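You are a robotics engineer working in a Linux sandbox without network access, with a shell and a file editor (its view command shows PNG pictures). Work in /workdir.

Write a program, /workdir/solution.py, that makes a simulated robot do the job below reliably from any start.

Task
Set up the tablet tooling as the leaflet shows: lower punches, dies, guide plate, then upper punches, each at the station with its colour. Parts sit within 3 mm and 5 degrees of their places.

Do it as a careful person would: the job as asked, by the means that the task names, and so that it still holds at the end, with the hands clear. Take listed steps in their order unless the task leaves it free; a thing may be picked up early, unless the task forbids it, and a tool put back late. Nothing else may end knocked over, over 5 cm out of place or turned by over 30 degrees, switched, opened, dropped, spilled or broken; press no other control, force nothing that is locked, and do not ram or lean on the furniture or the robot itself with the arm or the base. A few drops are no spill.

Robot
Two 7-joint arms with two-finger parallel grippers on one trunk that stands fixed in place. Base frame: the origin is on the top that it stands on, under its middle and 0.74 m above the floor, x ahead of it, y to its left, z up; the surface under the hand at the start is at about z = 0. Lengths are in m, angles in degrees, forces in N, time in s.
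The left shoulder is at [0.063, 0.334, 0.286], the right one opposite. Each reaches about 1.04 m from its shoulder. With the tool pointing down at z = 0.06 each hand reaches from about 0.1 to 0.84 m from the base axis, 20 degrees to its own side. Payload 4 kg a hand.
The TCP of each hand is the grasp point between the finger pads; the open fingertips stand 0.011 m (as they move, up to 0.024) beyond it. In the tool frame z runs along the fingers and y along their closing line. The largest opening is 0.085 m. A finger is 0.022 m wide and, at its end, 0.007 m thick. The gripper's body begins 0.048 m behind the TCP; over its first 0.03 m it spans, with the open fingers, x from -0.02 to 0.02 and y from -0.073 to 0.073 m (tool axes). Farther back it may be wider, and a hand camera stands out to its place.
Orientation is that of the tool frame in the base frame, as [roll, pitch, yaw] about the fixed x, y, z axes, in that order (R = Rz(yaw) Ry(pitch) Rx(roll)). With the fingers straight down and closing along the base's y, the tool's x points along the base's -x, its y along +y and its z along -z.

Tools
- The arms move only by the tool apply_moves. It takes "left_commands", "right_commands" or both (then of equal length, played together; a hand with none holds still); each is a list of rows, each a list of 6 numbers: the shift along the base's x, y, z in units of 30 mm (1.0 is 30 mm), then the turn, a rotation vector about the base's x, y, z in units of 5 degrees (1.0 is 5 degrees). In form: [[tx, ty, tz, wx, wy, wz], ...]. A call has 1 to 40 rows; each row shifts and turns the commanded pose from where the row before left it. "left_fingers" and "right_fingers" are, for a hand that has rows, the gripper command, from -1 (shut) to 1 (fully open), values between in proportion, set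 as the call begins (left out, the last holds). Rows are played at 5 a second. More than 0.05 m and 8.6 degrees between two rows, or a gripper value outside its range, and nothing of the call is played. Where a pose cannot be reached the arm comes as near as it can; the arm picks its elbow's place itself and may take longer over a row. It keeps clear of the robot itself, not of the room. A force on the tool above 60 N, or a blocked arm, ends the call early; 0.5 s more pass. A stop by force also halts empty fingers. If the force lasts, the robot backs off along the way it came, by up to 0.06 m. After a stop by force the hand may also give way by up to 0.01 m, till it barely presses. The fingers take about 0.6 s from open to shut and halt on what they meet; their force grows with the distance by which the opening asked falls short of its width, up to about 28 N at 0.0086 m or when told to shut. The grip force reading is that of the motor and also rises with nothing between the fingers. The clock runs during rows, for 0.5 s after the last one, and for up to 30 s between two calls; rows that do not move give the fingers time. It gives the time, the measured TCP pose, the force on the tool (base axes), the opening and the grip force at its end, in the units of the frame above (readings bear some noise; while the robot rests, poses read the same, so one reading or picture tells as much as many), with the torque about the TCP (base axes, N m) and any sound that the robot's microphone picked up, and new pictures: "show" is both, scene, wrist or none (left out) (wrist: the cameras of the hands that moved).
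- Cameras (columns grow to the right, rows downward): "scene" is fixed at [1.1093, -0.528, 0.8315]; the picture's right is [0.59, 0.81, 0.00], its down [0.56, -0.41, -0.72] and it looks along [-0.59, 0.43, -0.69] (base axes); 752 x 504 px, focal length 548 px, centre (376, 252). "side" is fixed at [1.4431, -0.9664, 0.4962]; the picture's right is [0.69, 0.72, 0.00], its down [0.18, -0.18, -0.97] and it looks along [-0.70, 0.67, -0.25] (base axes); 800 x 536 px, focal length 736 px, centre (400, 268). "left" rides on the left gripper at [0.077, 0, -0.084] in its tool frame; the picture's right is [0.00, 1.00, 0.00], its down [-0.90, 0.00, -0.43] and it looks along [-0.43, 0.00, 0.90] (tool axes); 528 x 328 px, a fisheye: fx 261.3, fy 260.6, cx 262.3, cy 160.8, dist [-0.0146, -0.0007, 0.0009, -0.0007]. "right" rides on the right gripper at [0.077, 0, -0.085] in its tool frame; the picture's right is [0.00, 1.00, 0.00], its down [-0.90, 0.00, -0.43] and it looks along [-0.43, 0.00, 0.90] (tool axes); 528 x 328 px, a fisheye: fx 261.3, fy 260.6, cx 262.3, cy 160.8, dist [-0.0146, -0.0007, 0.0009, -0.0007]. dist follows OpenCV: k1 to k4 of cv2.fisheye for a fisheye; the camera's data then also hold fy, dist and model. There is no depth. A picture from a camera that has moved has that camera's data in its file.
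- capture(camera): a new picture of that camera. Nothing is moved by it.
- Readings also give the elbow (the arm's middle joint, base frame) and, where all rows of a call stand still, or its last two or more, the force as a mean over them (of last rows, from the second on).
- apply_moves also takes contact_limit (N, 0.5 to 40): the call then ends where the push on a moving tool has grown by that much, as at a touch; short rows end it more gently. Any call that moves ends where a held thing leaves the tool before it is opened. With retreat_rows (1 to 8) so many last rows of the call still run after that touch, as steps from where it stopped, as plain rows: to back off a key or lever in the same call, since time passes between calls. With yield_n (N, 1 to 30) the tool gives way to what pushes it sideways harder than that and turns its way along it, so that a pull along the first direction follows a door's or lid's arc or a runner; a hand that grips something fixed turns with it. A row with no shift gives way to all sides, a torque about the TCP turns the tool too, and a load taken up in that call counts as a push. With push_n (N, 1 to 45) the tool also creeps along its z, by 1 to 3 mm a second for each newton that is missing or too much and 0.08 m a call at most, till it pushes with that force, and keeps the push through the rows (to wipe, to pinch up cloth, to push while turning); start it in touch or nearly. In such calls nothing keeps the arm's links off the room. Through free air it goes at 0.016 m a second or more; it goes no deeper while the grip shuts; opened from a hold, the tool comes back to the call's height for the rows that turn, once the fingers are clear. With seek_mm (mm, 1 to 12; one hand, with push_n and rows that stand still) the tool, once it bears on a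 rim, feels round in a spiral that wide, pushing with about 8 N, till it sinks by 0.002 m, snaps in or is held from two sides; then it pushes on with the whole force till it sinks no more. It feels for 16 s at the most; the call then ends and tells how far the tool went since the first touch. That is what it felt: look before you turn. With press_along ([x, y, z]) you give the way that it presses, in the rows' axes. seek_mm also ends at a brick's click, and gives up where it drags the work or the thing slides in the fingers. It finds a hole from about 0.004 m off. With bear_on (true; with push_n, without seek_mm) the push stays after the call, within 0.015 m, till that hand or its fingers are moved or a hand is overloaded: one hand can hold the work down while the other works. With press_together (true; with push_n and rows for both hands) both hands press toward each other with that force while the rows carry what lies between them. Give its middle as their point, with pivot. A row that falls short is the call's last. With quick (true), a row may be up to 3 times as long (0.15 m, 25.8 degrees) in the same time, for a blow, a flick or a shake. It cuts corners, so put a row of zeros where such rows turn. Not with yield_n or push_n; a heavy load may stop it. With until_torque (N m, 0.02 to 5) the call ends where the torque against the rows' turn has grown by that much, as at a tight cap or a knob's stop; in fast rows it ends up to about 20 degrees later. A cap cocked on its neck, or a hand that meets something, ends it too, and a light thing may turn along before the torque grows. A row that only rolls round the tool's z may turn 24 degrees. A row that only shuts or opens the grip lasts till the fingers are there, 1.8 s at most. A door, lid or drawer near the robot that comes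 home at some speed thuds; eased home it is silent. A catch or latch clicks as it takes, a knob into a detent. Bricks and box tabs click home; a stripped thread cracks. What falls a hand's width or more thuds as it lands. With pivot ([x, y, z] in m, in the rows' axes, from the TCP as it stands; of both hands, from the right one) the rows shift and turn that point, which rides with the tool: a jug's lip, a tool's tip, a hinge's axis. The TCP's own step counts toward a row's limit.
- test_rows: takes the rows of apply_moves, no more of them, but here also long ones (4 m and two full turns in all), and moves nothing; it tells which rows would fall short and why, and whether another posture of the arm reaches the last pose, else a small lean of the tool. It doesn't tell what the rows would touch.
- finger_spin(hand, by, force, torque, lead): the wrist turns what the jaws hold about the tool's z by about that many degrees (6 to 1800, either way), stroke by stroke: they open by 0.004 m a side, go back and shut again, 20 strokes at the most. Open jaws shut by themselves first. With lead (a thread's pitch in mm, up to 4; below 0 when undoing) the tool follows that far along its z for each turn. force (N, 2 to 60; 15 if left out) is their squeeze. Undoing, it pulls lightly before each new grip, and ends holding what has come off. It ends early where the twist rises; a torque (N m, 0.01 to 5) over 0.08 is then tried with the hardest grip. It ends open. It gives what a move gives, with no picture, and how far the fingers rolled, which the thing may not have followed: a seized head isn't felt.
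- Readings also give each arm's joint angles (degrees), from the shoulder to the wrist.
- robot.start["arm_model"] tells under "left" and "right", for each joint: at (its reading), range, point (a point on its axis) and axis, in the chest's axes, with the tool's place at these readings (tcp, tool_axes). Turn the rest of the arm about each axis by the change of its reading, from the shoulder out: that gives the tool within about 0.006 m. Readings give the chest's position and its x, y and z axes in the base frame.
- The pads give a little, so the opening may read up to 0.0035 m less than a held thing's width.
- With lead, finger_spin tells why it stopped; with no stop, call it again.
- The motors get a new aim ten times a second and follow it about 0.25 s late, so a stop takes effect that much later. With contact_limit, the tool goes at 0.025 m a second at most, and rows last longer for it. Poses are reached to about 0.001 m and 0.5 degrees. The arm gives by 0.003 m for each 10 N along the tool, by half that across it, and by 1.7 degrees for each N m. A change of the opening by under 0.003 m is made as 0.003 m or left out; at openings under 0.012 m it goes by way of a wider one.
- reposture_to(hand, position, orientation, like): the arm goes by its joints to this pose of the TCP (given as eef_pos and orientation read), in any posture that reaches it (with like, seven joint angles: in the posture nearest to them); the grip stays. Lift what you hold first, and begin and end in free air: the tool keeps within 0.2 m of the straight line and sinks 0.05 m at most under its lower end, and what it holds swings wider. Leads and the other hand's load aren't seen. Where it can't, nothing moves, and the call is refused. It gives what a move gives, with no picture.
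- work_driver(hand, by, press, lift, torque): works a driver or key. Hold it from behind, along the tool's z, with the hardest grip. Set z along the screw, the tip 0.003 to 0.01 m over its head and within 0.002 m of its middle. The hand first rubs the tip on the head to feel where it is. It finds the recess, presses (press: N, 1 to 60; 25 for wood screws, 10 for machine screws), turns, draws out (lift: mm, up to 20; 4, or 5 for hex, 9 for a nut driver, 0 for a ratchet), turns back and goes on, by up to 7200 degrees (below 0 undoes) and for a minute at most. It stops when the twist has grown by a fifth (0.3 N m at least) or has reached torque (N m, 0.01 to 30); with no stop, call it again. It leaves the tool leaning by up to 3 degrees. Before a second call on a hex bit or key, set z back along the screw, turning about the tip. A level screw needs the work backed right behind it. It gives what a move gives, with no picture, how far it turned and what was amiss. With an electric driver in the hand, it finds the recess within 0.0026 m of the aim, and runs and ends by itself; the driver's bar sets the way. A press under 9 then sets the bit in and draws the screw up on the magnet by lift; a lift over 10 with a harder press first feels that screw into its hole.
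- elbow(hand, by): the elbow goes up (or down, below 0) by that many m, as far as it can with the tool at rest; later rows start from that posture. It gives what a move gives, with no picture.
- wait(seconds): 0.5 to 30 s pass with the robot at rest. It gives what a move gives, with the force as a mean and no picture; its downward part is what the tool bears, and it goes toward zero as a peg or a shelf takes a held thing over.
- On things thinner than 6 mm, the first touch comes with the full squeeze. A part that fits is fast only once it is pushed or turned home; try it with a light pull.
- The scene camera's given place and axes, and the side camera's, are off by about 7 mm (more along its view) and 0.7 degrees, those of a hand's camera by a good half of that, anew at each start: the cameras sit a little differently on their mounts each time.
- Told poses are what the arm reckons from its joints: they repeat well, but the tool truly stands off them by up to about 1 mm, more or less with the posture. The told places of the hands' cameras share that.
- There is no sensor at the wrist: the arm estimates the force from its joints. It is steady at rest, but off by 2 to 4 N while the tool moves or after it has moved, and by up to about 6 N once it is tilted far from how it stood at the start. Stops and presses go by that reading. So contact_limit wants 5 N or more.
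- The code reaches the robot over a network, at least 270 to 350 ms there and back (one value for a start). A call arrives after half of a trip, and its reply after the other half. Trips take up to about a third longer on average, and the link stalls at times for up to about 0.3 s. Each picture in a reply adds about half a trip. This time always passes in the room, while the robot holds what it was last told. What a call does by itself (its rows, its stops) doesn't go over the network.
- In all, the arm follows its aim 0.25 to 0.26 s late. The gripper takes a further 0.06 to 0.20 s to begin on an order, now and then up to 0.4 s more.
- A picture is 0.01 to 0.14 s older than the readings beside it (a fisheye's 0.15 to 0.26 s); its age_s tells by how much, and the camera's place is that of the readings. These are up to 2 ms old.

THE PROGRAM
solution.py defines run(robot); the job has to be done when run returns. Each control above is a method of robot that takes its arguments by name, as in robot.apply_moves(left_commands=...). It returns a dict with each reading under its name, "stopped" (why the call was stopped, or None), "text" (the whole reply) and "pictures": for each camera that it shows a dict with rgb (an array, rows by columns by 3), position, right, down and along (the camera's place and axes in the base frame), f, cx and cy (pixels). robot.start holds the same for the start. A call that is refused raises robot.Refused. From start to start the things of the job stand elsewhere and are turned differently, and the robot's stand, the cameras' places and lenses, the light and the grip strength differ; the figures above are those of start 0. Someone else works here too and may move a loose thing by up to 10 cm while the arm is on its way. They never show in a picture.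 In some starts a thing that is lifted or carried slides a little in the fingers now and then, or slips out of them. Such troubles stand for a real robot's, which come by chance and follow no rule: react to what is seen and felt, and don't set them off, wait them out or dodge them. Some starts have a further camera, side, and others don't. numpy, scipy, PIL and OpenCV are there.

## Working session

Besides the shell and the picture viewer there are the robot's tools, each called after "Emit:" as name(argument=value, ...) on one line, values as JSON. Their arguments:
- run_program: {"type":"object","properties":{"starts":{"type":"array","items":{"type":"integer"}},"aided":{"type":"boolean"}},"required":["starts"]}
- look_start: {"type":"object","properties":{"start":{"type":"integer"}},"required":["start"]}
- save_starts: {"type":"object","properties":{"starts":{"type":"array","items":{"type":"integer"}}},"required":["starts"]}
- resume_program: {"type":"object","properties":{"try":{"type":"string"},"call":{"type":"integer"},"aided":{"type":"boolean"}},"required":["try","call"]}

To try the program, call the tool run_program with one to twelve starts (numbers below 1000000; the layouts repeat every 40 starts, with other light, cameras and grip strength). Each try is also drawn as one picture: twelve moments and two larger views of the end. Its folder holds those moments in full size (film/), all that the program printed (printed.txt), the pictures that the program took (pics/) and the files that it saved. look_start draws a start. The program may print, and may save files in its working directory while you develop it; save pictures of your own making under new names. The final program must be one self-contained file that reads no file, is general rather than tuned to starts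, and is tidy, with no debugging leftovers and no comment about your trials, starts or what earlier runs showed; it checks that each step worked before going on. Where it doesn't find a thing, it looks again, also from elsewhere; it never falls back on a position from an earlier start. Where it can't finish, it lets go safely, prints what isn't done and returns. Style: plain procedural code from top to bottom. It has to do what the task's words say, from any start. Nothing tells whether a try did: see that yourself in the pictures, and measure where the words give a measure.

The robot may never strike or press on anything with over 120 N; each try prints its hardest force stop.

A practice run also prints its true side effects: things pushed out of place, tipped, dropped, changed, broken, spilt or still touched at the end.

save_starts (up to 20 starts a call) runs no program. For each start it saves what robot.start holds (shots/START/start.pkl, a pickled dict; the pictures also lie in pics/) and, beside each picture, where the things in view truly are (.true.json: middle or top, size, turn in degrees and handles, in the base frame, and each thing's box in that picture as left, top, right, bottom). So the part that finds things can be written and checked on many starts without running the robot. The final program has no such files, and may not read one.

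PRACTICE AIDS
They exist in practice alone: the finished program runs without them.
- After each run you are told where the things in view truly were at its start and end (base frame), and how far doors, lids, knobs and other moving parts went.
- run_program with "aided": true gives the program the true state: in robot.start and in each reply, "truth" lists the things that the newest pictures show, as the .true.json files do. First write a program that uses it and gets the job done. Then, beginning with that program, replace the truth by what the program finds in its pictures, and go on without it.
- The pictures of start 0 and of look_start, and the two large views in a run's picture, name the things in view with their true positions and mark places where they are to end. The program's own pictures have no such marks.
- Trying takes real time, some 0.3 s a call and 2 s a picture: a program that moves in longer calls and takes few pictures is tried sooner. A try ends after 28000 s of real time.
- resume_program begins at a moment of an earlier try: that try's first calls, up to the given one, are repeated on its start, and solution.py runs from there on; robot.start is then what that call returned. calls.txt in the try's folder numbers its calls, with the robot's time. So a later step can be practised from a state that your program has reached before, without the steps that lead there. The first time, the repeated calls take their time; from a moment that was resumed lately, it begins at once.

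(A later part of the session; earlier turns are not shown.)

Emit:
run_program(starts=[0], aided=true)

```text
start 0: the program ran to its end; ended at 69 s after 58 calls; force stops 0; side effects: none; picture: runs/003_start0/film.png
truly, at the start (base frame, m): red lower punch middle [0.712, -0.312, 0.01], turned 95.0 degrees; red die middle [0.54, -0.269, 0.02], turned 164.0 degrees; red upper punch middle [0.538, 0.343, 0.019], turned -38.0 degrees; yellow lower punch middle [0.665, -0.184, 0.044], turned -98.0 degrees; yellow die middle [0.507, -0.414, 0.017], turned -80.0 degrees; yellow upper punch middle [0.432, 0.222, 0.057], turned 162.0 degrees; green lower punch middle [0.605, -0.435, 0.035], turned -24.0 degrees; green die middle [0.452, -0.165, 0.02], turned 165.0 degrees; green upper punch middle [0.462, 0.089, 0.057], turned 108.0 degrees; blue lower punch middle [0.657, -0.236, 0.044], turned 165.0 degrees; blue die middle [0.543, -0.322, 0.02], turned -63.0 degrees; blue upper punch middle [0.475, 0.255, 0.057], turned 90.0 degrees; punch guide plate middle [0.579, 0.205, 0.028], turned -93.0 degrees; tooling leaflet middle [0.25, -0.069, 0.133], turned 95.0 degrees; tooling head middle [0.515, -0.025, 0.074], turned 90.0 degrees; tooling kit board middle [0.535, -0.025, 0.028], turned 90.0 degrees
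truly, at the end (base frame, m): red lower punch middle [0.712, -0.312, 0.01], turned 95.0 degrees; red die middle [0.54, -0.269, 0.02], turned 164.0 degrees; red upper punch middle [0.538, 0.343, 0.019], turned -38.0 degrees; yellow lower punch middle [0.665, -0.184, 0.044], turned -98.0 degrees; yellow die middle [0.507, -0.414, 0.017], turned -80.0 degrees; yellow upper punch middle [0.432, 0.222, 0.057], turned 162.0 degrees; green lower punch middle [0.605, -0.435, 0.035], turned -24.0 degrees; green die middle [0.452, -0.165, 0.02], turned 165.0 degrees; green upper punch middle [0.462, 0.089, 0.057], turned 108.0 degrees; blue lower punch middle [0.657, -0.236, 0.044], turned 165.0 degrees; blue die middle [0.543, -0.322, 0.02], turned -63.0 degrees; blue upper punch middle [0.475, 0.255, 0.057], turned 90.0 degrees; punch guide plate middle [0.579, 0.205, 0.028], turned -93.0 degrees; tooling head middle [0.515, -0.025, 0.074], turned 90.0 degrees; tooling kit board middle [0.535, -0.025, 0.028], turned 90.0 degrees; tooling leaflet middle [0.251, -0.057, 0.133], turned 94.0 degrees
[153.9, -73.0, 85.2, 60.9, 77.5, 102.2, 143.4] 24.9 None
right [ 0.6136 -0.236   0.2118] -> [0.6135, -0.2352, 0.2123] [-179.9, -0.2, 179.7] [156.8, -67.4, 85.4, 70.3, 69.8, 101.7, 129.6] 27.4 None
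right [ 0.6523 -0.236   0.1306] -> [0.6524, -0.2362, 0.1298] [-180.0, -0.3, 179.7] [158.9, -74.8, 90.3, 67.2, 75.6, 95.8, 133.0] 29.7 None
right [ 0.6136 -0.236   0.2118] -> [0.6136, -0.2364, 0.2122] [-180.0, 0.0, -179.8] [156.5, -67.1, 85.9, 70.6, 69.5, 101.1, 130.2] 32.1 None
right [ 0.4966 -0.269   0.1878] -> [0.4957, -0.2687, 0.1876] [-180.0, 0.1, -179.8] [142.5, -66.2, 79.5, 99.8, 64.7, 95.5, 114.4] 34.5 None
right [ 0.5353 -0.269   0.1066] -> [0.5361, -0.2688, 0.1068] [-180.0, 0.0, -179.8] [145.2, -74.5, 86.7, 97.8, 74.2, 91.1, 116.6] 36.9 None
right [ 0.4966 -0.269   0.1878] -> [0.4963, -0.2696, 0.1879] [-180.0, 0.2, 179.7] [142.3, -66.0, 79.6, 99.8, 64.7, 95.3, 114.2] 39.3 None
right [ 0.4636 -0.414   0.1848] -> [0.4637, -0.414, 0.1844] [-180.0, 0.1, 179.7] [121.5, -69.4, 74.0, 105.3, 65.8, 98.8, 128.1] 41.8 None
right [ 0.5023 -0.414   0.1036] -> [0.5028, -0.4141, 0.1035] [-180.0, -0.2, -179.8] [125.5, -77.6, 82.2, 103.8, 75.9, 94.6, 129.5] 44.0 None
right [ 0.4636 -0.414   0.1848] -> [0.4636, -0.4144, 0.1852] [-180.0, -0.1, -179.8] [121.7, -69.7, 73.7, 105.0, 65.8, 99.5, 128.5] 46.3 None
left [0.527  0.205  0.2139] -> [0.5265, 0.2054, 0.2144] [-179.9, 0.0, 180.0] [19.0, 28.0, 6.5, 87.2, -3.4, 65.0, 168.2] 49.8 None
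left [0.5657 0.205  0.1326] -> [0.5658, 0.2049, 0.1323] [-180.0, 0.0, 180.0] [13.1, 38.2, -1.0, 85.6, 0.7, 56.3, 165.7] 52.1 None
left [0.527  0.205  0.2139] -> [0.5271, 0.2048, 0.214] [-180.0, 0.1, 180.0] [13.3, 28.2, -2.4, 86.9, 1.3, 64.9, 164.0] 54.5 None
left [0.486  0.343  0.2049] -> [0.4861, 0.3431, 0.2055] [-179.9, 0.0, 180.0] [-13.5, 22.9, -16.0, 98.6, 7.1, 59.5, 175.1] 57.0 None
left [0.5247 0.343  0.1236] -> [0.5251, 0.3426, 0.1228] [-180.0, 0.0, 180.0] [-18.0, 35.7, -24.9, 97.6, 18.4, 50.9, 165.4] 59.3 None
left [0.486  0.343  0.2049] -> [0.4861, 0.3434, 0.2056] [179.7, -0.1, -180.0] [-22.2, 24.9, -28.9, 98.2, 13.9, 60.6, 168.6] 61.7 None
left [0.423  0.255  0.2429] -> [0.4224, 0.2543, 0.2424] [-179.8, 0.0, 179.9] [-15.4, 15.4, -33.6, 104.1, 9.3, 63.2, 158.6] 64.0 None
left [0.4617 0.255  0.1616] -> [0.4617, 0.2548, 0.1617] [179.9, 0.0, -179.9] [-11.1, 26.8, -30.1, 105.5, 16.8, 52.1, 153.1] 66.2 None
left [0.423  0.255  0.2429] -> [0.4231, 0.2556, 0.2431] [179.8, 0.1, -179.9] [-15.7, 15.6, -34.3, 103.9, 9.9, 63.4, 157.9] 68.3 None
```

```bash
cd /workdir; ls . runs/003_start0 runs/003_start0/pics | head -70; head -c 2500 runs/003_start0/printed.txt | cut -c1-300; sed -n 3,45p runs/003_start0/printed.txt | cut -c1-250; head -20 runs/003_start0/calls.txt | cut -c1-200
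```

```text
.:
dev
pics
runs
shots
solution.py
start0
v

runs/003_start0:
calls.txt
ex0.pkl
film
film.png
pics
printed.txt
solution.py

runs/003_start0/pics:
000_left.json
000_left.png
000_right.json
000_right.png
000_scene.json
000_scene.png
000_side.json
000_side.png
002_right.json
002_right.png
004_right.json
004_right.png
007_right.json
007_right.png
009_right.json
009_right.png
011_right.json
011_right.png
014_right.json
014_right.png
016_right.json
016_right.png
018_right.json
018_right.png
021_right.json
021_right.png
023_right.json
023_right.png
025_right.json
025_right.png
028_right.json
028_right.png
030_right.json
030_right.png
033_right.json
033_right.png
035_right.json
035_right.png
037_right.json
037_right.png
040_right.json
040_right.png
042_right.json
042_right.png
045_right.json
045_right.png
047_right.json
047_right.png
050_left.json
050_left.png
052_left.json
/workdir/runs/003_start0 ['Refused', 'start']
{'red lower punch': {'name': 'red lower punch', 'centre': [0.712, -0.312, 0.01], 'size': [0.019, 0.019, 0.07], 'yaw': 95.0, 'tilt': 90, 'foot_top_z': [-0.003, 0.022]}, 'red die': {'name': 'red die', 'centre': [0.54, -0.269, 0.02], 'size': [0.03, 0.03, 0.022], 'yaw': 164.0, 'tilt': 0, 'foot_top_z': [
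right [ 0.463  -0.025   0.2759] -> [0.4582, -0.0405, 0.2827] [-180.0, 0.0, 180.0] [175.5, -52.0, 90.4, 78.5, 52.5, 96.8, 103.8] 2.7 None
clock: 2.7
left_eef_pos: [0.3679, 0.0783, 0.4222]
left_orientation: [-180.0, 0.0, 180.0]
left_ft_force: [-0.1, 0.3, -0.3]
left_torque: [-0.03, -0.01, -0.06]
left_width: 0.0852
left_finger_force: 0.0
left_joint angles: [39.9, 11.6, 1.1, 72.2, -0.2, 96.1, 141.1]
left_elbow: [0.1288, 0.28, 0.6981]
right_eef_pos: [0.4582, -0.0405, 0.2827]
right_orientation: [-180.0, 0.0, 180.0]
right_ft_force: [0.2, 0.3, 1.4]
right_torque: [-0.19, 0.02, -0.04]
right_width: 0.0852
right_finger_force: 0.1
right_joint angles: [175.5, -52.0, 90.4, 78.5, 52.5, 96.8, 103.8]
right_elbow: [0.3869, -0.344, 0.5498]
right hand out of reach, approached as far as the arm can: row 9 (row 9: joint 1 at its end (1 is at the shoulder); short by 0.018 m and 0.0 degrees)
right joints allow a turn about the tool's z of: [280.0, -70.0]
chest position: [0.0002, 0.0001, 0.2857]
chest axes: [[1.0, 0.0001, 0.0], [-0.0001, 1.0, 0.0], [0.0, 0.0, 1.0]]
right [ 0.506  -0.025   0.1856] -> [0.4667, -0.039, 0.2667] [179.6, 0.3, 179.5] [175.4, -55.4, 88.2, 79.4, 56.3, 97.0, 101.9] 4.3 None
right [ 0.5472 -0.025   0.1804] -> [0.4699, -0.0397, 0.2647] [179.3, -0.4, 179.6] [175.2, -52.1, 94.3, 78.7, 51.5, 93.0, 105.9] 5.9 None
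right [0.515  0.0072 0.1804] -> [0.4714, -0.0392, 0.2646] [179.3, -0.4, -179.8] [175.3, -52.3, 94.2, 78.4, 51.7, 93.2, 106.6] 7.5 None
right [ 0.515  -0.0297  0.1766] -> [0.4784, -0.0395, 0.2545] [179.1, -0.4, -169.9] [175.5, -57.9, 87.8, 78.3, 58.1, 97.4, 113.3] 9.2 None
right [ 0.515  -0.0658  0.1665] -> [0.51, -0.0619, 0.1788] [177.6, 22.2, -102.1] [164.6, -91.0, 55.8, 97.5, 85.6, 101.7, 175.1] 13.0 None
right [ 0.515  -0.099   0.1312] -> [0.5095, -0.0631, 0.1781] [177.2, 22.8, -101.8] [168.0, -96.1, 47.9, 97.6, 90.2, 109.5, 175.4] 14.6 None
right [ 0.515  -0.077   0.2759] -> [0.5096, -0.0634, 0.1795] [177.9, 22.5, -101.5] [168.1, -95.7, 48.1, 97.8, 90.4, 109.6, 175.2] 16.1 None
right [ 0.6686 -0.312   0.1778] -> [0.6676, -0.3126, 0.1785] [179.9, -0.2, 179.7] [153.8, -73.5, 84.1, 60.8, 78.0, 103.1, 142.9] 20.1 None
right [ 0.7073 -0.312   0.0966] -> [0.7069, -0.3112, 0.096] [179.7, 0.2, -179.8] [156.8, -80.4, 88.4, 55.5, 82.8, 96.4, 147.4] 22.5 None
right [ 0.6686 -0.312   0.1778] -> [0.6693, -0.3126, 0.1784] [-179.8, 0.2, -179.8] [153.9, -73.0, 85.2, 60.9, 77.5, 102.2, 143.4] 24.9 None
right [ 0.6136 -0.236   0.2118] -> [0.6135, -0.2352, 0.2123] [-179.9, -0.2, 179.7] [156.8, -67.4, 85.4, 70.3, 69.8, 101.7, 129.6] 27.4 None
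right [ 0.6523 -0.236   0.1306] -> [0.6524, -0.2362, 0.1298] [-180.0, -0.3, 179.7] [158.9, -74.8, 90.3, 67.2, 75.6, 95.8, 133.0] 29.7 None
right [ 0.6136 -0.236   0.2118] -> [0.6136, -0.2364, 0.2122] [-180.0, 0.0, -179.8] [156.5, -67.1, 85.9, 70.6, 69.5, 101.1, 130.2] 32.1 None
right [ 0.4966 -0.269   0.1878] -> [0.4957, -0.2687, 0.1876] [-180.0, 0.1, -179.8] [142.5, -66.2, 79.5, 99.8, 64.7, 95.5, 114.4] 34.5 None
right [ 0.5353 -0.269   0.1066] -> [0.5361, -0.2688, 0.1068] [-180.0, 0.0, -179.8] [145.2, -74.5, 86.7, 97.8, 74.2, 91.1, 116.6] 36.9 None
right [ 0.4966 -0.269   0.1878] -> [0.4963, -0.2696, 0.1879] [-180.0, 0.2, 179.7] [142.3, -66.0, 79.6, 99.8, 64.7, 95.3, 114.2] 39.3 None
right [ 0.4636 -0.414   0.1848] -> [0.4637, -0.414, 0.1844] [-180.0, 0.1, 179.7] [121.5, -69.4, 74.0, 105.3, 65.8, 98.8, 128.1] 41.8 None
right [ 0.5023 -0.414   0.1036] -> [0.5028, -0.4141, 0.1035] [-180.0, -0.2, -179.8] [125.5, -77.6, 82.2, 103.8, 75.9, 94.6, 129.5] 44.0 None
right [ 0.4636 -0.414   0.1848] -> [0.4636, -0.4144, 0.1852] [-180.0, -0.1, -179.8] [121.7, -69.7, 73.7, 105.0, 65.8, 99.5, 128.5] 46.3 None
left [0.527  0.205  0.2139] -> [0.5265, 0.2054, 0.2144] [-179.9, 0.0, 180.0] [19.0, 28.0, 6.5, 87.2, -3.4, 65.0, 168.2] 49.8 None
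left [0.5657 0.205  0.1326] -> [0.5658, 0.2049, 0.1323] [-180.0, 0.0, 180.0] [13.1, 38.2, -1.0, 85.6, 0.7, 56.3, 165.7] 52.1 None
1 2.7 s apply_moves
2 3.1 s capture
3 4.3 s apply_moves
4 4.6 s capture
5 5.9 s apply_moves
6 6.2 s capture
7 7.5 s apply_moves
8 7.8 s capture
9 9.2 s apply_moves
10 9.5 s capture
11 13.0 s apply_moves
12 13.3 s capture
13 14.6 s apply_moves
14 14.9 s capture
15 16.1 s apply_moves
16 16.4 s capture
17 20.1 s apply_moves
18 20.4 s capture
19 22.5 s apply_moves
20 22.8 s capture
```

View /workdir/runs/003_start0/film.png

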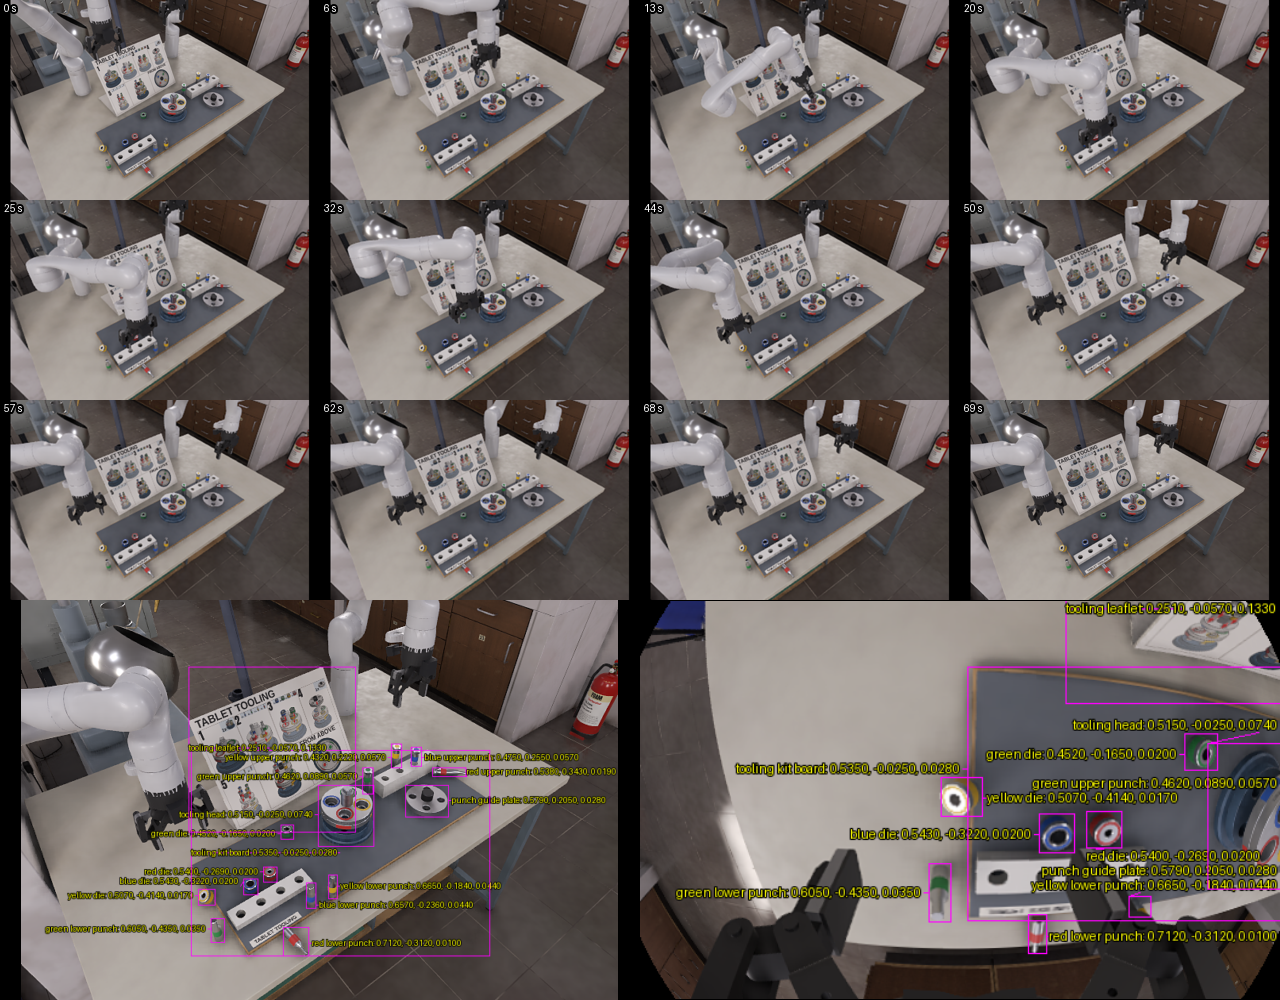

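```bash
cd /workdir; cat > dev/mont.py <<'E'
import cv2,numpy as np,sys
def mont(ims,cols,out,labels=None):
    h=max(i.shape[0] for i in ims); w=max(i.shape[1] for i in ims)
    rows=(len(ims)+cols-1)//cols
    M=np.zeros((rows*h,cols*w,3),np.uint8)
    for k,i in enumerate(ims):
        i=i.copy()
        if labels: cv2.putText(i,str(labels[k]),(4,16),0,0.5,(0,255,255),1)
        M[k//cols*h:k//cols*h+i.shape[0],k%cols*w:k%cols*w+i.shape[1]]=i
    cv2.imwrite(out,M)
if __name__=='__main__':
    fs=sys.argv[3:]
    mont([cv2.imread(f) for f in fs],int(sys.argv[2]),sys.argv[1],[f.split('/')[-1] for f in fs])
E
python3 - <<'E'
import sys; sys.path.insert(0,'/workdir/dev')
from mont import *
P='/workdir/runs/003_start0/pics/'
import glob
fs=sorted(glob.glob(P+'0*_*.png'))[4:]
print([f[-13:] for f in fs])
sel=[5,9,12,15,21,24,27]
ims=[cv2.resize(cv2.imread(fs[i])[70:250,170:360],None,fx=2.6,fy=2.6,interpolation=cv2.INTER_CUBIC) for i in sel]
mont(ims,3,'/workdir/v/a.png',[fs[i][-13:] for i in sel])
E
```

```text
['002_right.png', '004_right.png', '007_right.png', '009_right.png', '011_right.png', '014_right.png', '016_right.png', '018_right.png', '021_right.png', '023_right.png', '025_right.png', '028_right.png', '030_right.png', '033_right.png', '035_right.png', '037_right.png', '040_right.png', '042_right.png', '045_right.png', '047_right.png', '/050_left.png', '/052_left.png', '/054_left.png', '/057_left.png', '/059_left.png', '/061_left.png', '/064_left.png', '/066_left.png', '/069_left.png']
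```

View /workdir/v/a.png

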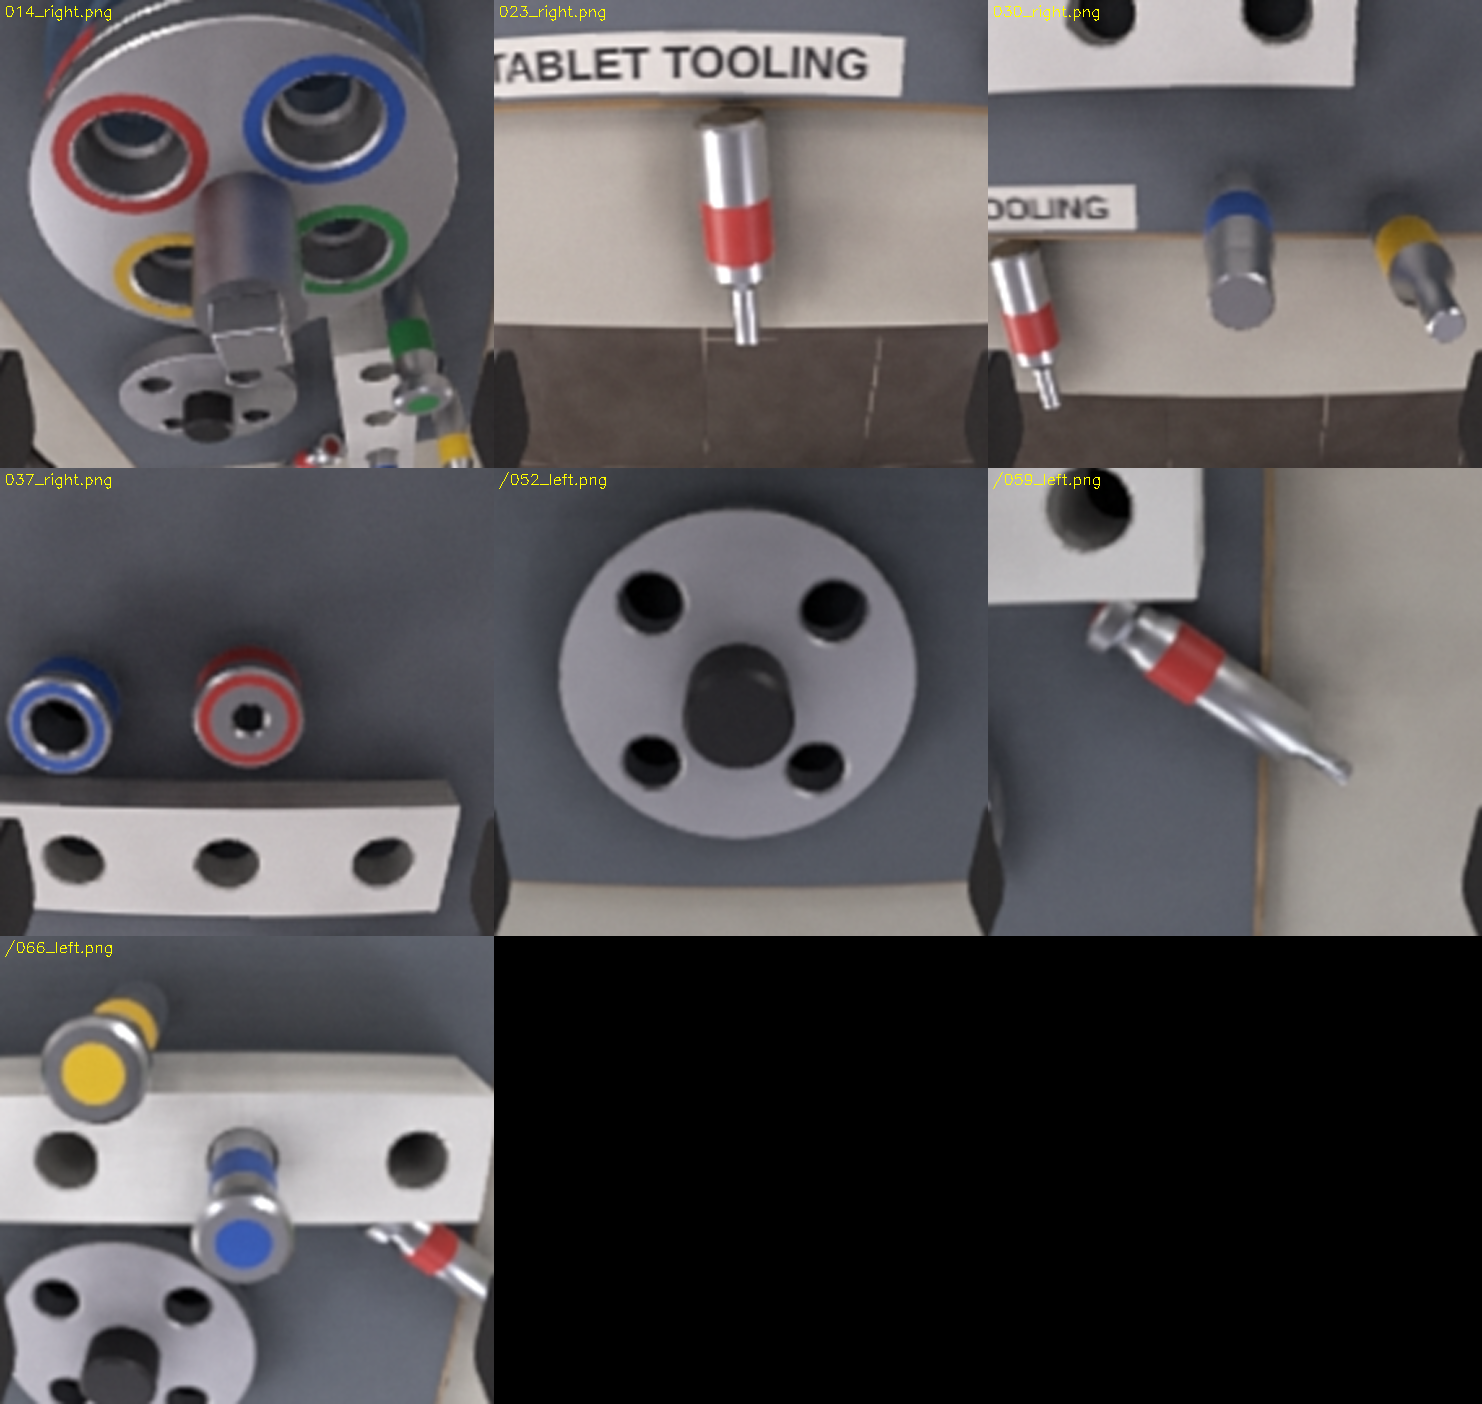

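```bash
cd /workdir
cat > dev/lib.py <<'E'
import numpy as np, pickle
from scipy.spatial.transform import Rotation as Rot
def R_of(o): return Rot.from_euler('xyz',o,degrees=True).as_matrix()
def rpy(R): return [float(a) for a in Rot.from_matrix(R).as_euler('xyz',degrees=True)]
def Rz(a): return Rot.from_euler('z',a,degrees=True).as_matrix()
def Ry(a): return Rot.from_euler('y',a,degrees=True).as_matrix()
def Rx(a): return Rot.from_euler('x',a,degrees=True).as_matrix()
DOWN=np.diag([-1.,1,-1])
def skew(a): return np.array([[0,-a[2],a[1]],[a[2],0,-a[0]],[-a[1],a[0],0]])
class Arm:
    def __init__(s,start,h):
        m=start['arm_model'][h]; C=np.array(start['chest axes']).T; c=np.array(start['chest position'])
        s.q0=np.radians(m['at']); s.rng=np.radians(m['range']); s.pt=np.array(m['point'])@C.T+c; ax=np.array(m['axis'])@C.T
        s.ax=ax/np.linalg.norm(ax,axis=1)[:,None]; s.tcp=C@m['tcp']+c; s.R=C@np.array(m['tool_axes']).T
        s.K=[skew(a) for a in s.ax]; s.h=h
    def fk(s,q):
        R=np.eye(3); t=np.zeros(3); P=[];A=[]
        for i in range(7):
            P.append(R@s.pt[i]+t); A.append(R@s.ax[i])
            d=q[i]-s.q0[i]; Ri=np.eye(3)+np.sin(d)*s.K[i]+(1-np.cos(d))*s.K[i]@s.K[i]
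            t=t+R@(s.pt[i]-Ri@s.pt[i]); R=R@Ri
        return R@s.tcp+t,R@s.R,np.array(P),np.array(A)
    def ik(s,p,R,q,it=60):
        q=np.array(q,float)
        for k in range(it):
            pc,Rc,P,A=s.fk(q)
            e=np.r_[p-pc,Rot.from_matrix(R@Rc.T).as_rotvec()*0.3]
            J=np.vstack([np.cross(A,pc-P).T,A.T*0.3])
            Ji=J.T@np.linalg.inv(J@J.T+1e-4*np.eye(6))
            g=np.zeros(7); g[2]=-q[2]*0.5
            d=Ji@e+(np.eye(7)-Ji@J)@g*(k<it-8)
            q+=d*min(1,0.4/max(1e-9,abs(d).max()))
        q=(q+np.pi)%(2*np.pi)-np.pi
        return q,np.linalg.norm(e),np.degrees(np.min(np.minimum(q-s.rng[:,0],s.rng[:,1]-q)))
def project(cam,X):
    d=np.asarray(X,float)-cam['position']; x=d@cam['right']; y=d@cam['down']; z=d@cam['along']
    if cam.get('model')=='fisheye':
        r=np.hypot(x,y)+1e-12; th=np.arctan2(r,z); k=cam['dist']; t2=th*th
        s=th*(1+t2*(k[0]+t2*(k[1]+t2*(k[2]+t2*k[3]))))/r
        return np.stack([cam['cx']+cam['f']*x*s,cam['cy']+cam['fy']*y*s],-1)
    return np.stack([cam['cx']+cam['f']*x/z,cam['cy']+cam['f']*y/z],-1)
def rays(cam,uv):
    uv=np.asarray(uv,float); x=(uv[...,0]-cam['cx'])/cam['f']; y=(uv[...,1]-cam['cy'])/cam.get('fy',cam['f'])
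    if cam.get('model')=='fisheye':
        r=np.hypot(x,y)+1e-12; th=r.copy(); k=cam['dist']
        for _ in range(5):
            t2=th*th; th=r/(1+t2*(k[0]+t2*(k[1]+t2*(k[2]+t2*k[3]))))
        x,y,z=x*np.sin(th)/r,y*np.sin(th)/r,np.cos(th)
    else: z=np.ones_like(x)
    d=x[...,None]*cam['right']+y[...,None]*cam['down']+z[...,None]*cam['along']
    return d/np.linalg.norm(d,axis=-1,keepdims=True)
E
python3 - <<'E'
import sys; sys.path.insert(0,'/workdir/dev')
from lib import *
for s in range(0,40,3):
    st=pickle.load(open(f'/workdir/shots/{s}/start.pkl','rb'))
    print(s,st['left_joint angles'],st['right_joint angles'])
st=pickle.load(open(f'/workdir/shots/0/start.pkl','rb'))
for h in ('left','right'):
    a=Arm(st,h)
    p,R,P,A=a.fk(np.zeros(7)); print(h,p,'\n',R.round(3),'\n',P.round(4),'\n',A.round(3))
    for p in ([0.5,0,0.2],[0.6,0.33 if h=='left' else -0.33,0.1]):
      for sg in (1,):
        q,e,m=a.ik(np.array(p),DOWN,np.radians([0,30*sg,0,80,0,70,90])); print(np.degrees(q).round(1),e,m)
E
```

```text
0 [39.9, 11.7, 1.1, 72.2, -0.2, 96.2, 141.1] [122.5, -30.9, 72.1, 93.3, 29.4, 96.2, 130.3]
3 [25.6, 25.0, -16.5, 61.2, 6.9, 94.6, 139.9] [26.5, 16.4, 58.0, 85.5, -14.0, 85.5, -148.4]
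6 [18.8, 22.5, -21.7, 68.3, 8.1, 90.6, 141.0] [108.6, -31.3, 62.6, 97.8, 27.7, 96.8, 133.8]
9 [-1.6, 14.8, -33.7, 81.5, 8.2, 86.1, 148.4] [26.5, 0.6, -3.3, 88.7, 0.2, 90.8, 150.2]
12 [15.8, 8.7, -24.0, 82.0, 3.5, 90.0, 140.4] [-5.9, 18.5, -42.7, 84.6, 12.5, 81.9, 143.0]
15 [25.2, 38.0, -15.4, 49.9, 9.4, 93.2, 143.1] [93.8, -22.3, 63.0, 100.6, 19.8, 89.9, 147.4]
18 [22.1, 12.5, -21.0, 86.3, 4.5, 82.0, 136.7] [82.2, -8.9, 47.5, 92.0, 6.6, 94.1, 145.5]
21 [12.1, 3.8, -21.2, 81.6, 1.4, 95.0, 146.8] [10.3, 4.6, -24.6, 82.6, 2.0, 93.0, 145.2]
24 [37.4, 10.2, -0.8, 78.4, 0.2, 91.4, 141.9] [20.9, 1.5, -9.8, 83.7, 0.3, 94.7, 149.4]
27 [4.4, 17.8, -30.8, 81.0, 9.1, 83.6, 144.8] [-1.0, 18.7, -38.3, 82.0, 11.6, 83.3, 142.9]
30 [8.3, 16.4, -23.7, 83.4, 6.4, 81.5, 148.0] [-40.2, 33.8, -84.1, 80.7, 33.8, 94.4, 140.2]
33 [24.3, 11.5, -18.0, 80.2, 3.5, 88.8, 137.9] [12.4, 4.3, -21.7, 88.0, 1.6, 88.0, 145.9]
36 [33.4, 6.4, -1.4, 77.7, 0.2, 95.9, 145.1] [29.9, -0.5, 0.8, 87.9, -0.1, 92.3, 150.9]
39 [-0.6, 18.6, -38.4, 79.0, 11.4, 86.3, 142.9] [-21.0, 15.6, -53.1, 90.5, 12.6, 80.2, 146.8]
left [0.06015901 0.32882098 1.33038174] 
 [[-1.     0.001  0.   ]
 [-0.001 -1.     0.   ]
 [ 0.     0.     1.   ]] 
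 [[0.0601 0.3301 0.1574]
 [0.0601 0.3355 0.2857]
 [0.0601 0.3418 0.4961]
 [0.0601 0.3355 0.7065]
 [0.0601 0.3292 0.915 ]
 [0.0601 0.329  1.0209]
 [0.0601 0.3288 1.1884]] 
 [[ 0.  0. -1.]
 [-0.  1.  0.]
 [ 0. -0.  1.]
 [-0.  1. -0.]
 [ 0.  0.  1.]
 [-0.  1. -0.]
 [ 0.  0.  1.]]
[ 36.8  37.4  -0.   73.2  -0.   69.4 143.3] 1.228052565629775e-16 31.74952007219416
[-1.000e-01  4.280e+01 -0.000e+00  8.330e+01 -0.000e+00  5.390e+01
 -1.799e+02] 3.321418032211409e-16 -4.874847687230804
right [ 0.06040097 -0.32847517  1.33037014] 
 [[-1.  0.  0.]
 [-0. -1.  0.]
 [ 0.  0.  1.]] 
 [[ 0.0603 -0.3299  0.1574]
 [ 0.0604 -0.3352  0.2857]
 [ 0.0603 -0.3416  0.4961]
 [ 0.0604 -0.3352  0.7065]
 [ 0.0603 -0.3288  0.9149]
 [ 0.0603 -0.3286  1.0209]
 [ 0.0603 -0.3284  1.1884]] 
 [[ 0.     0.     1.   ]
 [-0.001  1.     0.   ]
 [ 0.    -0.    -1.   ]
 [-0.     1.    -0.   ]
 [ 0.    -0.    -1.   ]
 [-0.     1.    -0.   ]
 [-0.    -0.    -1.   ]]
[ 36.7  37.4  -0.   73.3  -0.   69.4 143.3] 2.57661299779917e-16 31.734991312833024
[  -0.2   42.7   -0.    83.4   -0.    53.9 -179.8] 3.1052749744480823e-16 -4.832127180707914
```

```bash
cd /workdir; cat > solution.py <<'E'
import sys; sys.path.insert(0,'/workdir/dev')
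from lib import *
S={}
def run(robot):
    S['r']=robot.start
    arms={h:Arm(robot.start,h) for h in ('left','right')}
    T={t['name']:t for t in robot.start['truth']}
    pics=[]
    def rep(h,p,R):
        best=None
        for q7 in (-120,0,120):
            q,e,m=arms[h].ik(np.array(p),R,np.radians([20,30,0,80,0,70,q7]))
            if e<1e-3 and m>2 and (best is None or m>best[1]): best=(q,m)
        if best is None: print('no ik',h,p); return False
        try: r=robot.reposture_to(hand=h,position=[float(x) for x in p],orientation=rpy(R),like=[float(x) for x in np.degrees(best[0])])
        except robot.Refused as ex: print('refused',ex); return False
        S['r']=r
        print(h,np.round(p,4),np.degrees(best[0]).round(0),'->',r[h+'_eef_pos'],r[h+'_orientation'],r[h+'_joint angles'],r['clock'],r['stopped'])
        return True
    def view(h,target,R,dist,tag):
        cam=np.array([0.077,0,-0.085]); al=np.array([-0.43,0,0.903])
        p=np.array(target)-R@(cam+al*dist)
        if rep(h,p,R):
            r=robot.capture(camera=h)
            pics.append((tag,h,S['r'],r['pictures'][h]))
    hc=np.array(T['tooling head']['centre'])
    top=np.array([hc[0],hc[1],0.09])
    rep('left',[0.35,0.4,0.42],Rz(140)@DOWN)
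    rep('right',[0.4,-0.3,0.42],Rz(180)@DOWN)
    print(S['r']['text'])
    for a in (180,120,60,90,150,210,270,330):
        view('right',top,Rz(a)@DOWN,0.21,'head')
    view('right',top,Rz(220)@Ry(25)@DOWN,0.2,'head')
    view('right',top-[0,0,0.02],Rz(200)@Ry(-25)@DOWN,0.25,'head')
    view('right',top-[0,0,0.02],Rz(90)@Ry(-25)@DOWN,0.22,'head')
    view('right',top-[0,0,0.02],Rz(90)@Ry(-40)@DOWN,0.24,'head')
    view('right',top,Rz(90)@Ry(0)@DOWN,0.3,'head')
    for n in ['red lower punch','blue lower punch','red die','yellow die']:
        for a in (110,180,250):
            view('right',T[n]['centre'],Rz(a)@DOWN,0.21,n)
    rep('right',[0.4,-0.4,0.35],Rz(180)@DOWN)
    rep('left',[0.45,0.2,0.35],Rz(140)@DOWN)
    for a in (180,120,60,210,270):
        view('left',top,Rz(a)@DOWN,0.22,'head')
    for n in ['punch guide plate','red upper punch','blue upper punch']:
        for a in (110,180,250):
            view('left',T[n]['centre'],Rz(a)@DOWN,0.22,n)
    rep('left',[0.5,0.1,0.35],Rz(180)@DOWN)
    rep('right',[0.5,-0.15,0.38],Rz(90)@Ry(-90)@Rz(180)@DOWN)
    r=robot.capture(camera='right'); pics.append(('grip','right',S['r'],r['pictures']['right']))
    rep('left',[0.5,0.1,0.35],Rz(90)@DOWN)
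    r=robot.capture(camera='right'); pics.append(('grip','right',S['r'],r['pictures']['right']))
    r=robot.capture(camera='side')
    pickle.dump(pics,open('ex.pkl','wb'))
E
```

```text
(no output)
```

Emit:
run_program(starts=[0], aided=true)

```text
start 0: the program ran to its end; ended at 249 s after 86 calls; force stops 0; side effects: none; picture: runs/004_start0/film.png
truly, at the start (base frame, m): red lower punch middle [0.712, -0.312, 0.01], turned 95.0 degrees; red die middle [0.54, -0.269, 0.02], turned 164.0 degrees; red upper punch middle [0.538, 0.343, 0.019], turned -38.0 degrees; yellow lower punch middle [0.665, -0.184, 0.044], turned -98.0 degrees; yellow die middle [0.507, -0.414, 0.017], turned -80.0 degrees; yellow upper punch middle [0.432, 0.222, 0.057], turned 162.0 degrees; green lower punch middle [0.605, -0.435, 0.035], turned -24.0 degrees; green die middle [0.452, -0.165, 0.02], turned 165.0 degrees; green upper punch middle [0.462, 0.089, 0.057], turned 108.0 degrees; blue lower punch middle [0.657, -0.236, 0.044], turned 165.0 degrees; blue die middle [0.543, -0.322, 0.02], turned -63.0 degrees; blue upper punch middle [0.475, 0.255, 0.057], turned 90.0 degrees; punch guide plate middle [0.579, 0.205, 0.028], turned -93.0 degrees; tooling leaflet middle [0.25, -0.069, 0.133], turned 95.0 degrees; tooling head middle [0.515, -0.025, 0.074], turned 90.0 degrees; tooling kit board middle [0.535, -0.025, 0.028], turned 90.0 degrees
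truly, at the end (base frame, m): red lower punch middle [0.712, -0.312, 0.01], turned 95.0 degrees; red die middle [0.54, -0.269, 0.02], turned 164.0 degrees; red upper punch middle [0.538, 0.343, 0.019], turned -38.0 degrees; yellow lower punch middle [0.665, -0.184, 0.044], turned -98.0 degrees; yellow die middle [0.507, -0.414, 0.017], turned -80.0 degrees; yellow upper punch middle [0.432, 0.222, 0.057], turned 162.0 degrees; green lower punch middle [0.605, -0.435, 0.035], turned -24.0 degrees; green die middle [0.452, -0.165, 0.02], turned 165.0 degrees; green upper punch middle [0.462, 0.089, 0.057], turned 108.0 degrees; blue lower punch middle [0.657, -0.236, 0.044], turned 165.0 degrees; blue die middle [0.543, -0.322, 0.02], turned -63.0 degrees; blue upper punch middle [0.475, 0.255, 0.057], turned 90.0 degrees; punch guide plate middle [0.579, 0.205, 0.028], turned -93.0 degrees; tooling head middle [0.515, -0.025, 0.074], turned 90.0 degrees; tooling kit board middle [0.535, -0.025, 0.028], turned 90.0 degrees; tooling leaflet middle [0.25, -0.069, 0.133], turned 95.0 degrees
t [ 0.5302 -0.0162  0.2037] [ 36.  42.  -0.  64.  -0.  74. -66.] -> [0.5303, -0.0161, 0.2034] [179.9, -0.2, 29.8] [37.0, 41.8, 1.4, 64.1, -0.8, 73.9, -65.6] 167.6 None
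left [ 0.515  -0.0074  0.2037] [  36.   39.   -0.   69.   -0.   72. -126.] -> [0.5153, -0.0075, 0.2043] [-180.0, 0.3, 89.8] [37.6, 39.3, 2.5, 68.7, -1.9, 71.8, -124.9] 172.2 None
left [0.585  0.1885 0.1417] [15. 40. -0. 80. -0. 60. 55.] -> [0.5849, 0.1882, 0.1418] [179.9, 0.0, -70.2] [15.0, 40.2, 0.0, 79.6, -0.1, 60.4, 55.2] 182.9 None
left [0.5966 0.205  0.1417] [ 13.  41.  -0.  78.  -0.  61. -13.] -> [0.5972, 0.2048, 0.1417] [179.7, 0.0, -0.1] [13.4, 40.9, 0.9, 78.1, -1.0, 60.9, -12.0] 188.0 None
left [0.585  0.2215 0.1417] [ 12.  39.  -0.  82.  -0.  59. -82.] -> [0.5853, 0.2214, 0.1414] [-180.0, 0.1, 69.8] [12.4, 39.3, 1.6, 81.4, -1.3, 59.4, -80.3] 193.2 None
left [0.544  0.3265 0.1327] [ 0. 34. -0. 94. -0. 52. 70.] -> [0.5439, 0.3266, 0.1327] [-179.8, 0.0, -69.8] [0.0, 33.9, -0.3, 93.9, 0.3, 52.0, 69.3] 202.3 None
left [0.5556 0.343  0.1327] [-2. 35. -0. 91. -0. 53.  2.] -> [0.5558, 0.343, 0.1326] [179.9, 0.0, 0.1] [-1.3, 35.3, 0.7, 91.2, -0.6, 53.5, 2.1] 207.3 None
left [0.544  0.3595 0.1327] [ -4.  34.  -0.  94.  -0.  52. -66.] -> [0.5441, 0.3594, 0.1329] [179.9, 0.1, 69.8] [-2.8, 34.0, 1.4, 93.6, -1.2, 52.3, -65.1] 212.4 None
left [0.481  0.2385 0.1707] [ 12.  25.  -0. 101.  -0.  54.  58.] -> [0.481, 0.2387, 0.1707] [-179.7, 0.0, -70.2] [11.1, 24.9, -1.5, 101.6, 0.9, 53.2, 57.2] 220.2 None
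left [0.4926 0.255  0.1707] [ 10.  26.  -0. 100.  -0.  54. -10.] -> [0.4928, 0.2549, 0.1706] [-180.0, 0.0, 0.0] [10.3, 26.0, 0.8, 99.8, -0.5, 54.2, -9.2] 225.2 None
left [0.481  0.2715 0.1707] [  8.  24.  -0. 103.  -0.  53. -78.] -> [0.4808, 0.2717, 0.1704] [179.8, 0.1, 70.0] [9.2, 24.2, 2.3, 102.9, -1.3, 52.7, -76.4] 230.2 None
left [0.5  0.1  0.35] [ 27.  26.  -0.  65.  -0.  89. -27.] -> [0.4996, 0.0994, 0.3501] [-179.9, -0.3, 0.1] [27.4, 25.5, -0.5, 65.6, 0.4, 88.7, -27.9] 234.4 None
solution.py:49: UserWarning: Gimbal lock detected. Setting third angle to zero since it is not possible to uniquely determine all angles.
  rep('right',[0.5,-0.15,0.38],Rz(90)@Ry(-90)@Rz(180)@DOWN)
right [ 0.5  -0.15  0.38] [-17.  37.  -0. 103. -77. 101. 141.] -> [0.4997, -0.1497, 0.3805] [-173.0, -89.8, 83.1] [-17.0, 37.3, -0.8, 102.3, -76.8, 100.0, 140.6] 242.0 None
left [0.5  0.1  0.35] [27. 26. -0. 65. -0. 89. 63.] -> [0.5, 0.0997, 0.3496] [-179.9, 0.0, -90.1] [25.8, 25.7, -3.0, 65.4, 1.4, 88.8, 61.6] 248.2 None
```

```bash
cd /workdir; head -42 runs/004_start0/printed.txt | cut -c1-220 | grep -v '^left_'; python3 - <<'E'
import sys; sys.path.insert(0,'/workdir/dev')
from mont import *; import pickle
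P=pickle.load(open('/workdir/runs/004_start0/ex.pkl','rb'))
print([(i,p[0]) for i,p in enumerate(P)])
sel=[0,3,8,9,10,11,len(P)-2,len(P)-1]
mont([cv2.resize(P[i][3]['rgb'][...,::-1],None,fx=1.4,fy=1.4,interpolation=cv2.INTER_CUBIC) for i in sel],2,'/workdir/v/a.png',sel)
E
```

```text
left [0.35 0.4  0.42] [-14.  -2.   0.  88.  -0.  94.  54.] -> [0.3495, 0.4001, 0.4201] [180.0, -0.3, -40.2] [-13.1, -2.3, 0.9, 88.0, -0.2, 94.1, 54.2] 5.3 None
right [ 0.4  -0.3   0.42] [ 5.  4. -0. 82. -0. 94. -5.] -> [0.4002, -0.2998, 0.4195] [179.8, -0.1, -0.1] [8.9, 3.6, 4.2, 82.1, 0.0, 94.2, -4.8] 13.2 None
clock: 13.2
right_eef_pos: [0.4002, -0.2998, 0.4195]
right_orientation: [179.8, -0.1, -0.1]
right_ft_force: [-1.8, 1.1, 0.4]
right_torque: [-0.22, -0.2, -0.21]
right_width: 0.0852
right_finger_force: 0.0
right_joint angles: [8.9, 3.6, 4.2, 82.1, 0.0, 94.2, -4.8]
right_elbow: [0.0881, -0.3311, 0.706]
chest position: [0.0002, 0.0001, 0.2857]
chest axes: [[1.0, 0.0, 0.0], [0.0, 1.0, 0.0], [0.0, 0.0, 1.0]]
right [ 0.5283 -0.025   0.1946] [ 33.  39.  -0.  72.  -0.  70. -33.] -> [0.5285, -0.0251, 0.1948] [180.0, -0.1, -0.1] [32.1, 38.9, -1.5, 71.5, 1.0, 69.6, -33.7] 16.0 None
right [ 0.5217 -0.0365  0.1946] [ 32.  37.  -0.  75.  -0.  68. -92.] -> [0.5215, -0.0362, 0.1948] [-179.8, 0.0, -59.7] [33.4, 37.1, 1.8, 74.7, -1.2, 68.0, -91.2] 20.7 None
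right [ 0.5084 -0.0365  0.1946] [  33.   36.    0.   77.   -0.   67. -153.] -> [0.5084, -0.0366, 0.1946] [-179.9, 0.0, -120.0] [34.8, 35.8, 3.1, 77.2, -1.9, 67.0, -151.6] 25.4 None
right [ 0.515  -0.0383  0.1946] [  32.   36.   -0.   76.   -0.   67. -123.] -> [0.515, -0.0381, 0.1949] [-180.0, 0.0, -89.9] [32.5, 36.4, -0.1, 76.0, 0.0, 67.6, -122.5] 28.4 None
right [ 0.5265 -0.0316  0.1946] [ 32.  38.  -0.  73.  -0.  69. -62.] -> [0.5268, -0.0317, 0.1943] [-180.0, 0.2, -30.3] [32.5, 38.3, 0.3, 72.7, -0.4, 69.1, -62.4] 33.0 None
right [ 0.5265 -0.0184  0.1946] [34. 39. -0. 71. -0. 70. -4.] -> [0.5263, -0.0186, 0.1943] [179.9, 0.1, 30.0] [33.4, 39.2, -0.5, 70.8, 0.4, 70.0, -3.9] 37.6 None
right [ 0.515  -0.0117  0.1946] [35. 38. -0. 72. -0. 69. 55.] -> [0.5149, -0.0115, 0.1947] [179.8, 0.1, 90.1] [33.7, 38.4, -2.3, 72.4, 1.7, 69.1, 54.0] 42.1 None
right [ 0.5035 -0.0183  0.1946] [ 35.  37.  -0.  76.  -0.  68. 115.] -> [0.5034, -0.0188, 0.1946] [179.8, 0.1, 149.9] [33.4, 36.6, -2.7, 75.9, 1.8, 67.4, 113.7] 46.8 None
right [ 0.4903 -0.0457  0.1804] [ 31.  22.  -0. 111. -10.  22.  17.] -> [0.4902, -0.0462, 0.1805] [179.9, -25.1, 40.2] [30.8, 21.9, -0.2, 111.4, -10.0, 22.2, 17.6] 53.3 None
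no ik right [0.59687157 0.00479882 0.18467296]
right [ 0.515  -0.089   0.1656] [ 13.  32.  -0.  97. -33.  50. -82.] -> [0.5151, -0.0891, 0.1655] [179.9, 25.0, -89.8] [13.7, 32.1, 0.4, 96.5, -32.7, 50.3, -82.1] 60.0 None
right [ 0.515  -0.1297  0.1541] [ -0.  36.  -0. 103. -52.  55. -54.] -> [0.515, -0.1301, 0.154] [-179.9, 40.1, -90.0] [-0.3, 35.9, -0.3, 102.8, -51.8, 54.8, -53.8] 63.1 None
right [ 0.515  -0.077   0.2759] [  29.   30.   -0.   71.   -0.   78. -119.] -> [0.5146, -0.0768, 0.2759] [-179.9, -0.1, -89.9] [29.6, 30.3, 0.9, 71.3, -0.4, 78.3, -118.6] 67.9 None
right [ 0.7165 -0.3245  0.1146] [  0.  57.  -0.  49.  -0.  74. -70.] -> [0.7166, -0.3247, 0.1143] [179.8, 0.1, -70.1] [0.1, 57.7, -0.8, 48.3, 0.7, 74.1, -70.8] 72.0 None
right [ 0.7253 -0.312   0.1146] [ 1. 59. -0. 45. -0. 76. -1.] -> [0.7255, -0.312, 0.1145] [179.8, 0.0, -0.1] [1.0, 59.2, -1.6, 45.1, 1.6, 75.8, -2.3] 77.1 None
right [ 0.7165 -0.2995  0.1146] [ 3. 58. -0. 49. -0. 74. 67.] -> [0.7164, -0.2999, 0.1139] [-180.0, 0.0, 70.2] [2.3, 57.7, -0.5, 48.5, 0.5, 73.9, 67.4] 82.3 None
right [ 0.6615 -0.2485  0.1486] [  8.  48.  -0.  63.  -0.  70. -78.] -> [0.6615, -0.248, 0.1484] [-179.8, 0.0, -69.7] [8.8, 47.7, 2.5, 62.9, -2.0, 69.2, -76.1] 91.1 None
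right [ 0.6703 -0.236   0.1486] [ 9. 49. -0. 59. -0. 71. -9.] -> [0.6703, -0.2366, 0.1484] [179.9, 0.1, 0.1] [8.2, 49.6, -1.1, 59.1, 1.0, 71.4, -9.1] 96.2 None
right [ 0.6615 -0.2235  0.1486] [10. 48. -0. 61. -0. 70. 60.] -> [0.6616, -0.2234, 0.1486] [180.0, 0.0, 69.8] [9.3, 48.6, -1.3, 61.2, 1.0, 70.3, 59.3] 101.3 None
right [ 0.5445 -0.2815  0.1246] [  6.  35.  -0.  94.  -0.  51. -76.] -> [0.5447, -0.2817, 0.1242] [-179.8, -0.1, -69.8] [5.6, 34.9, 0.1, 93.9, 0.0, 51.0, -75.3] 109.8 None
right [ 0.5533 -0.269   0.1246] [ 7. 36. -0. 92. -0. 52. -7.] -> [0.5532, -0.2692, 0.1243] [179.9, 0.0, 0.0] [6.7, 36.1, -0.4, 91.4, 0.4, 52.5, -7.2] 115.0 None
[(0, 'head'), (1, 'head'), (2, 'head'), (3, 'head'), (4, 'head'), (5, 'head'), (6, 'head'), (7, 'head'), (8, 'head'), (9, 'head'), (10, 'head'), (11, 'head'), (12, 'red lower punch'), (13, 'red lower punch'), (14, 'red lower punch'), (15, 'blue lower punch'), (16, 'blue lower punch'), (17, 'blue lower punch'), (18, 'red die'), (19, 'red die'), (20, 'red die'), (21, 'yellow die'), (22, 'yellow die'), (23, 'yellow die'), (24, 'head'), (25, 'head'), (26, 'head'), (27, 'head'), (28, 'head'), (29, 'punch guide plate'), (30, 'punch guide plate'), (31, 'punch guide plate'), (32, 'red upper punch'), (33, 'red upper punch'), (34, 'red upper punch'), (35, 'blue upper punch'), (36, 'blue upper punch'), (37, 'blue upper punch'), (38, 'grip'), (39, 'grip')]
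```

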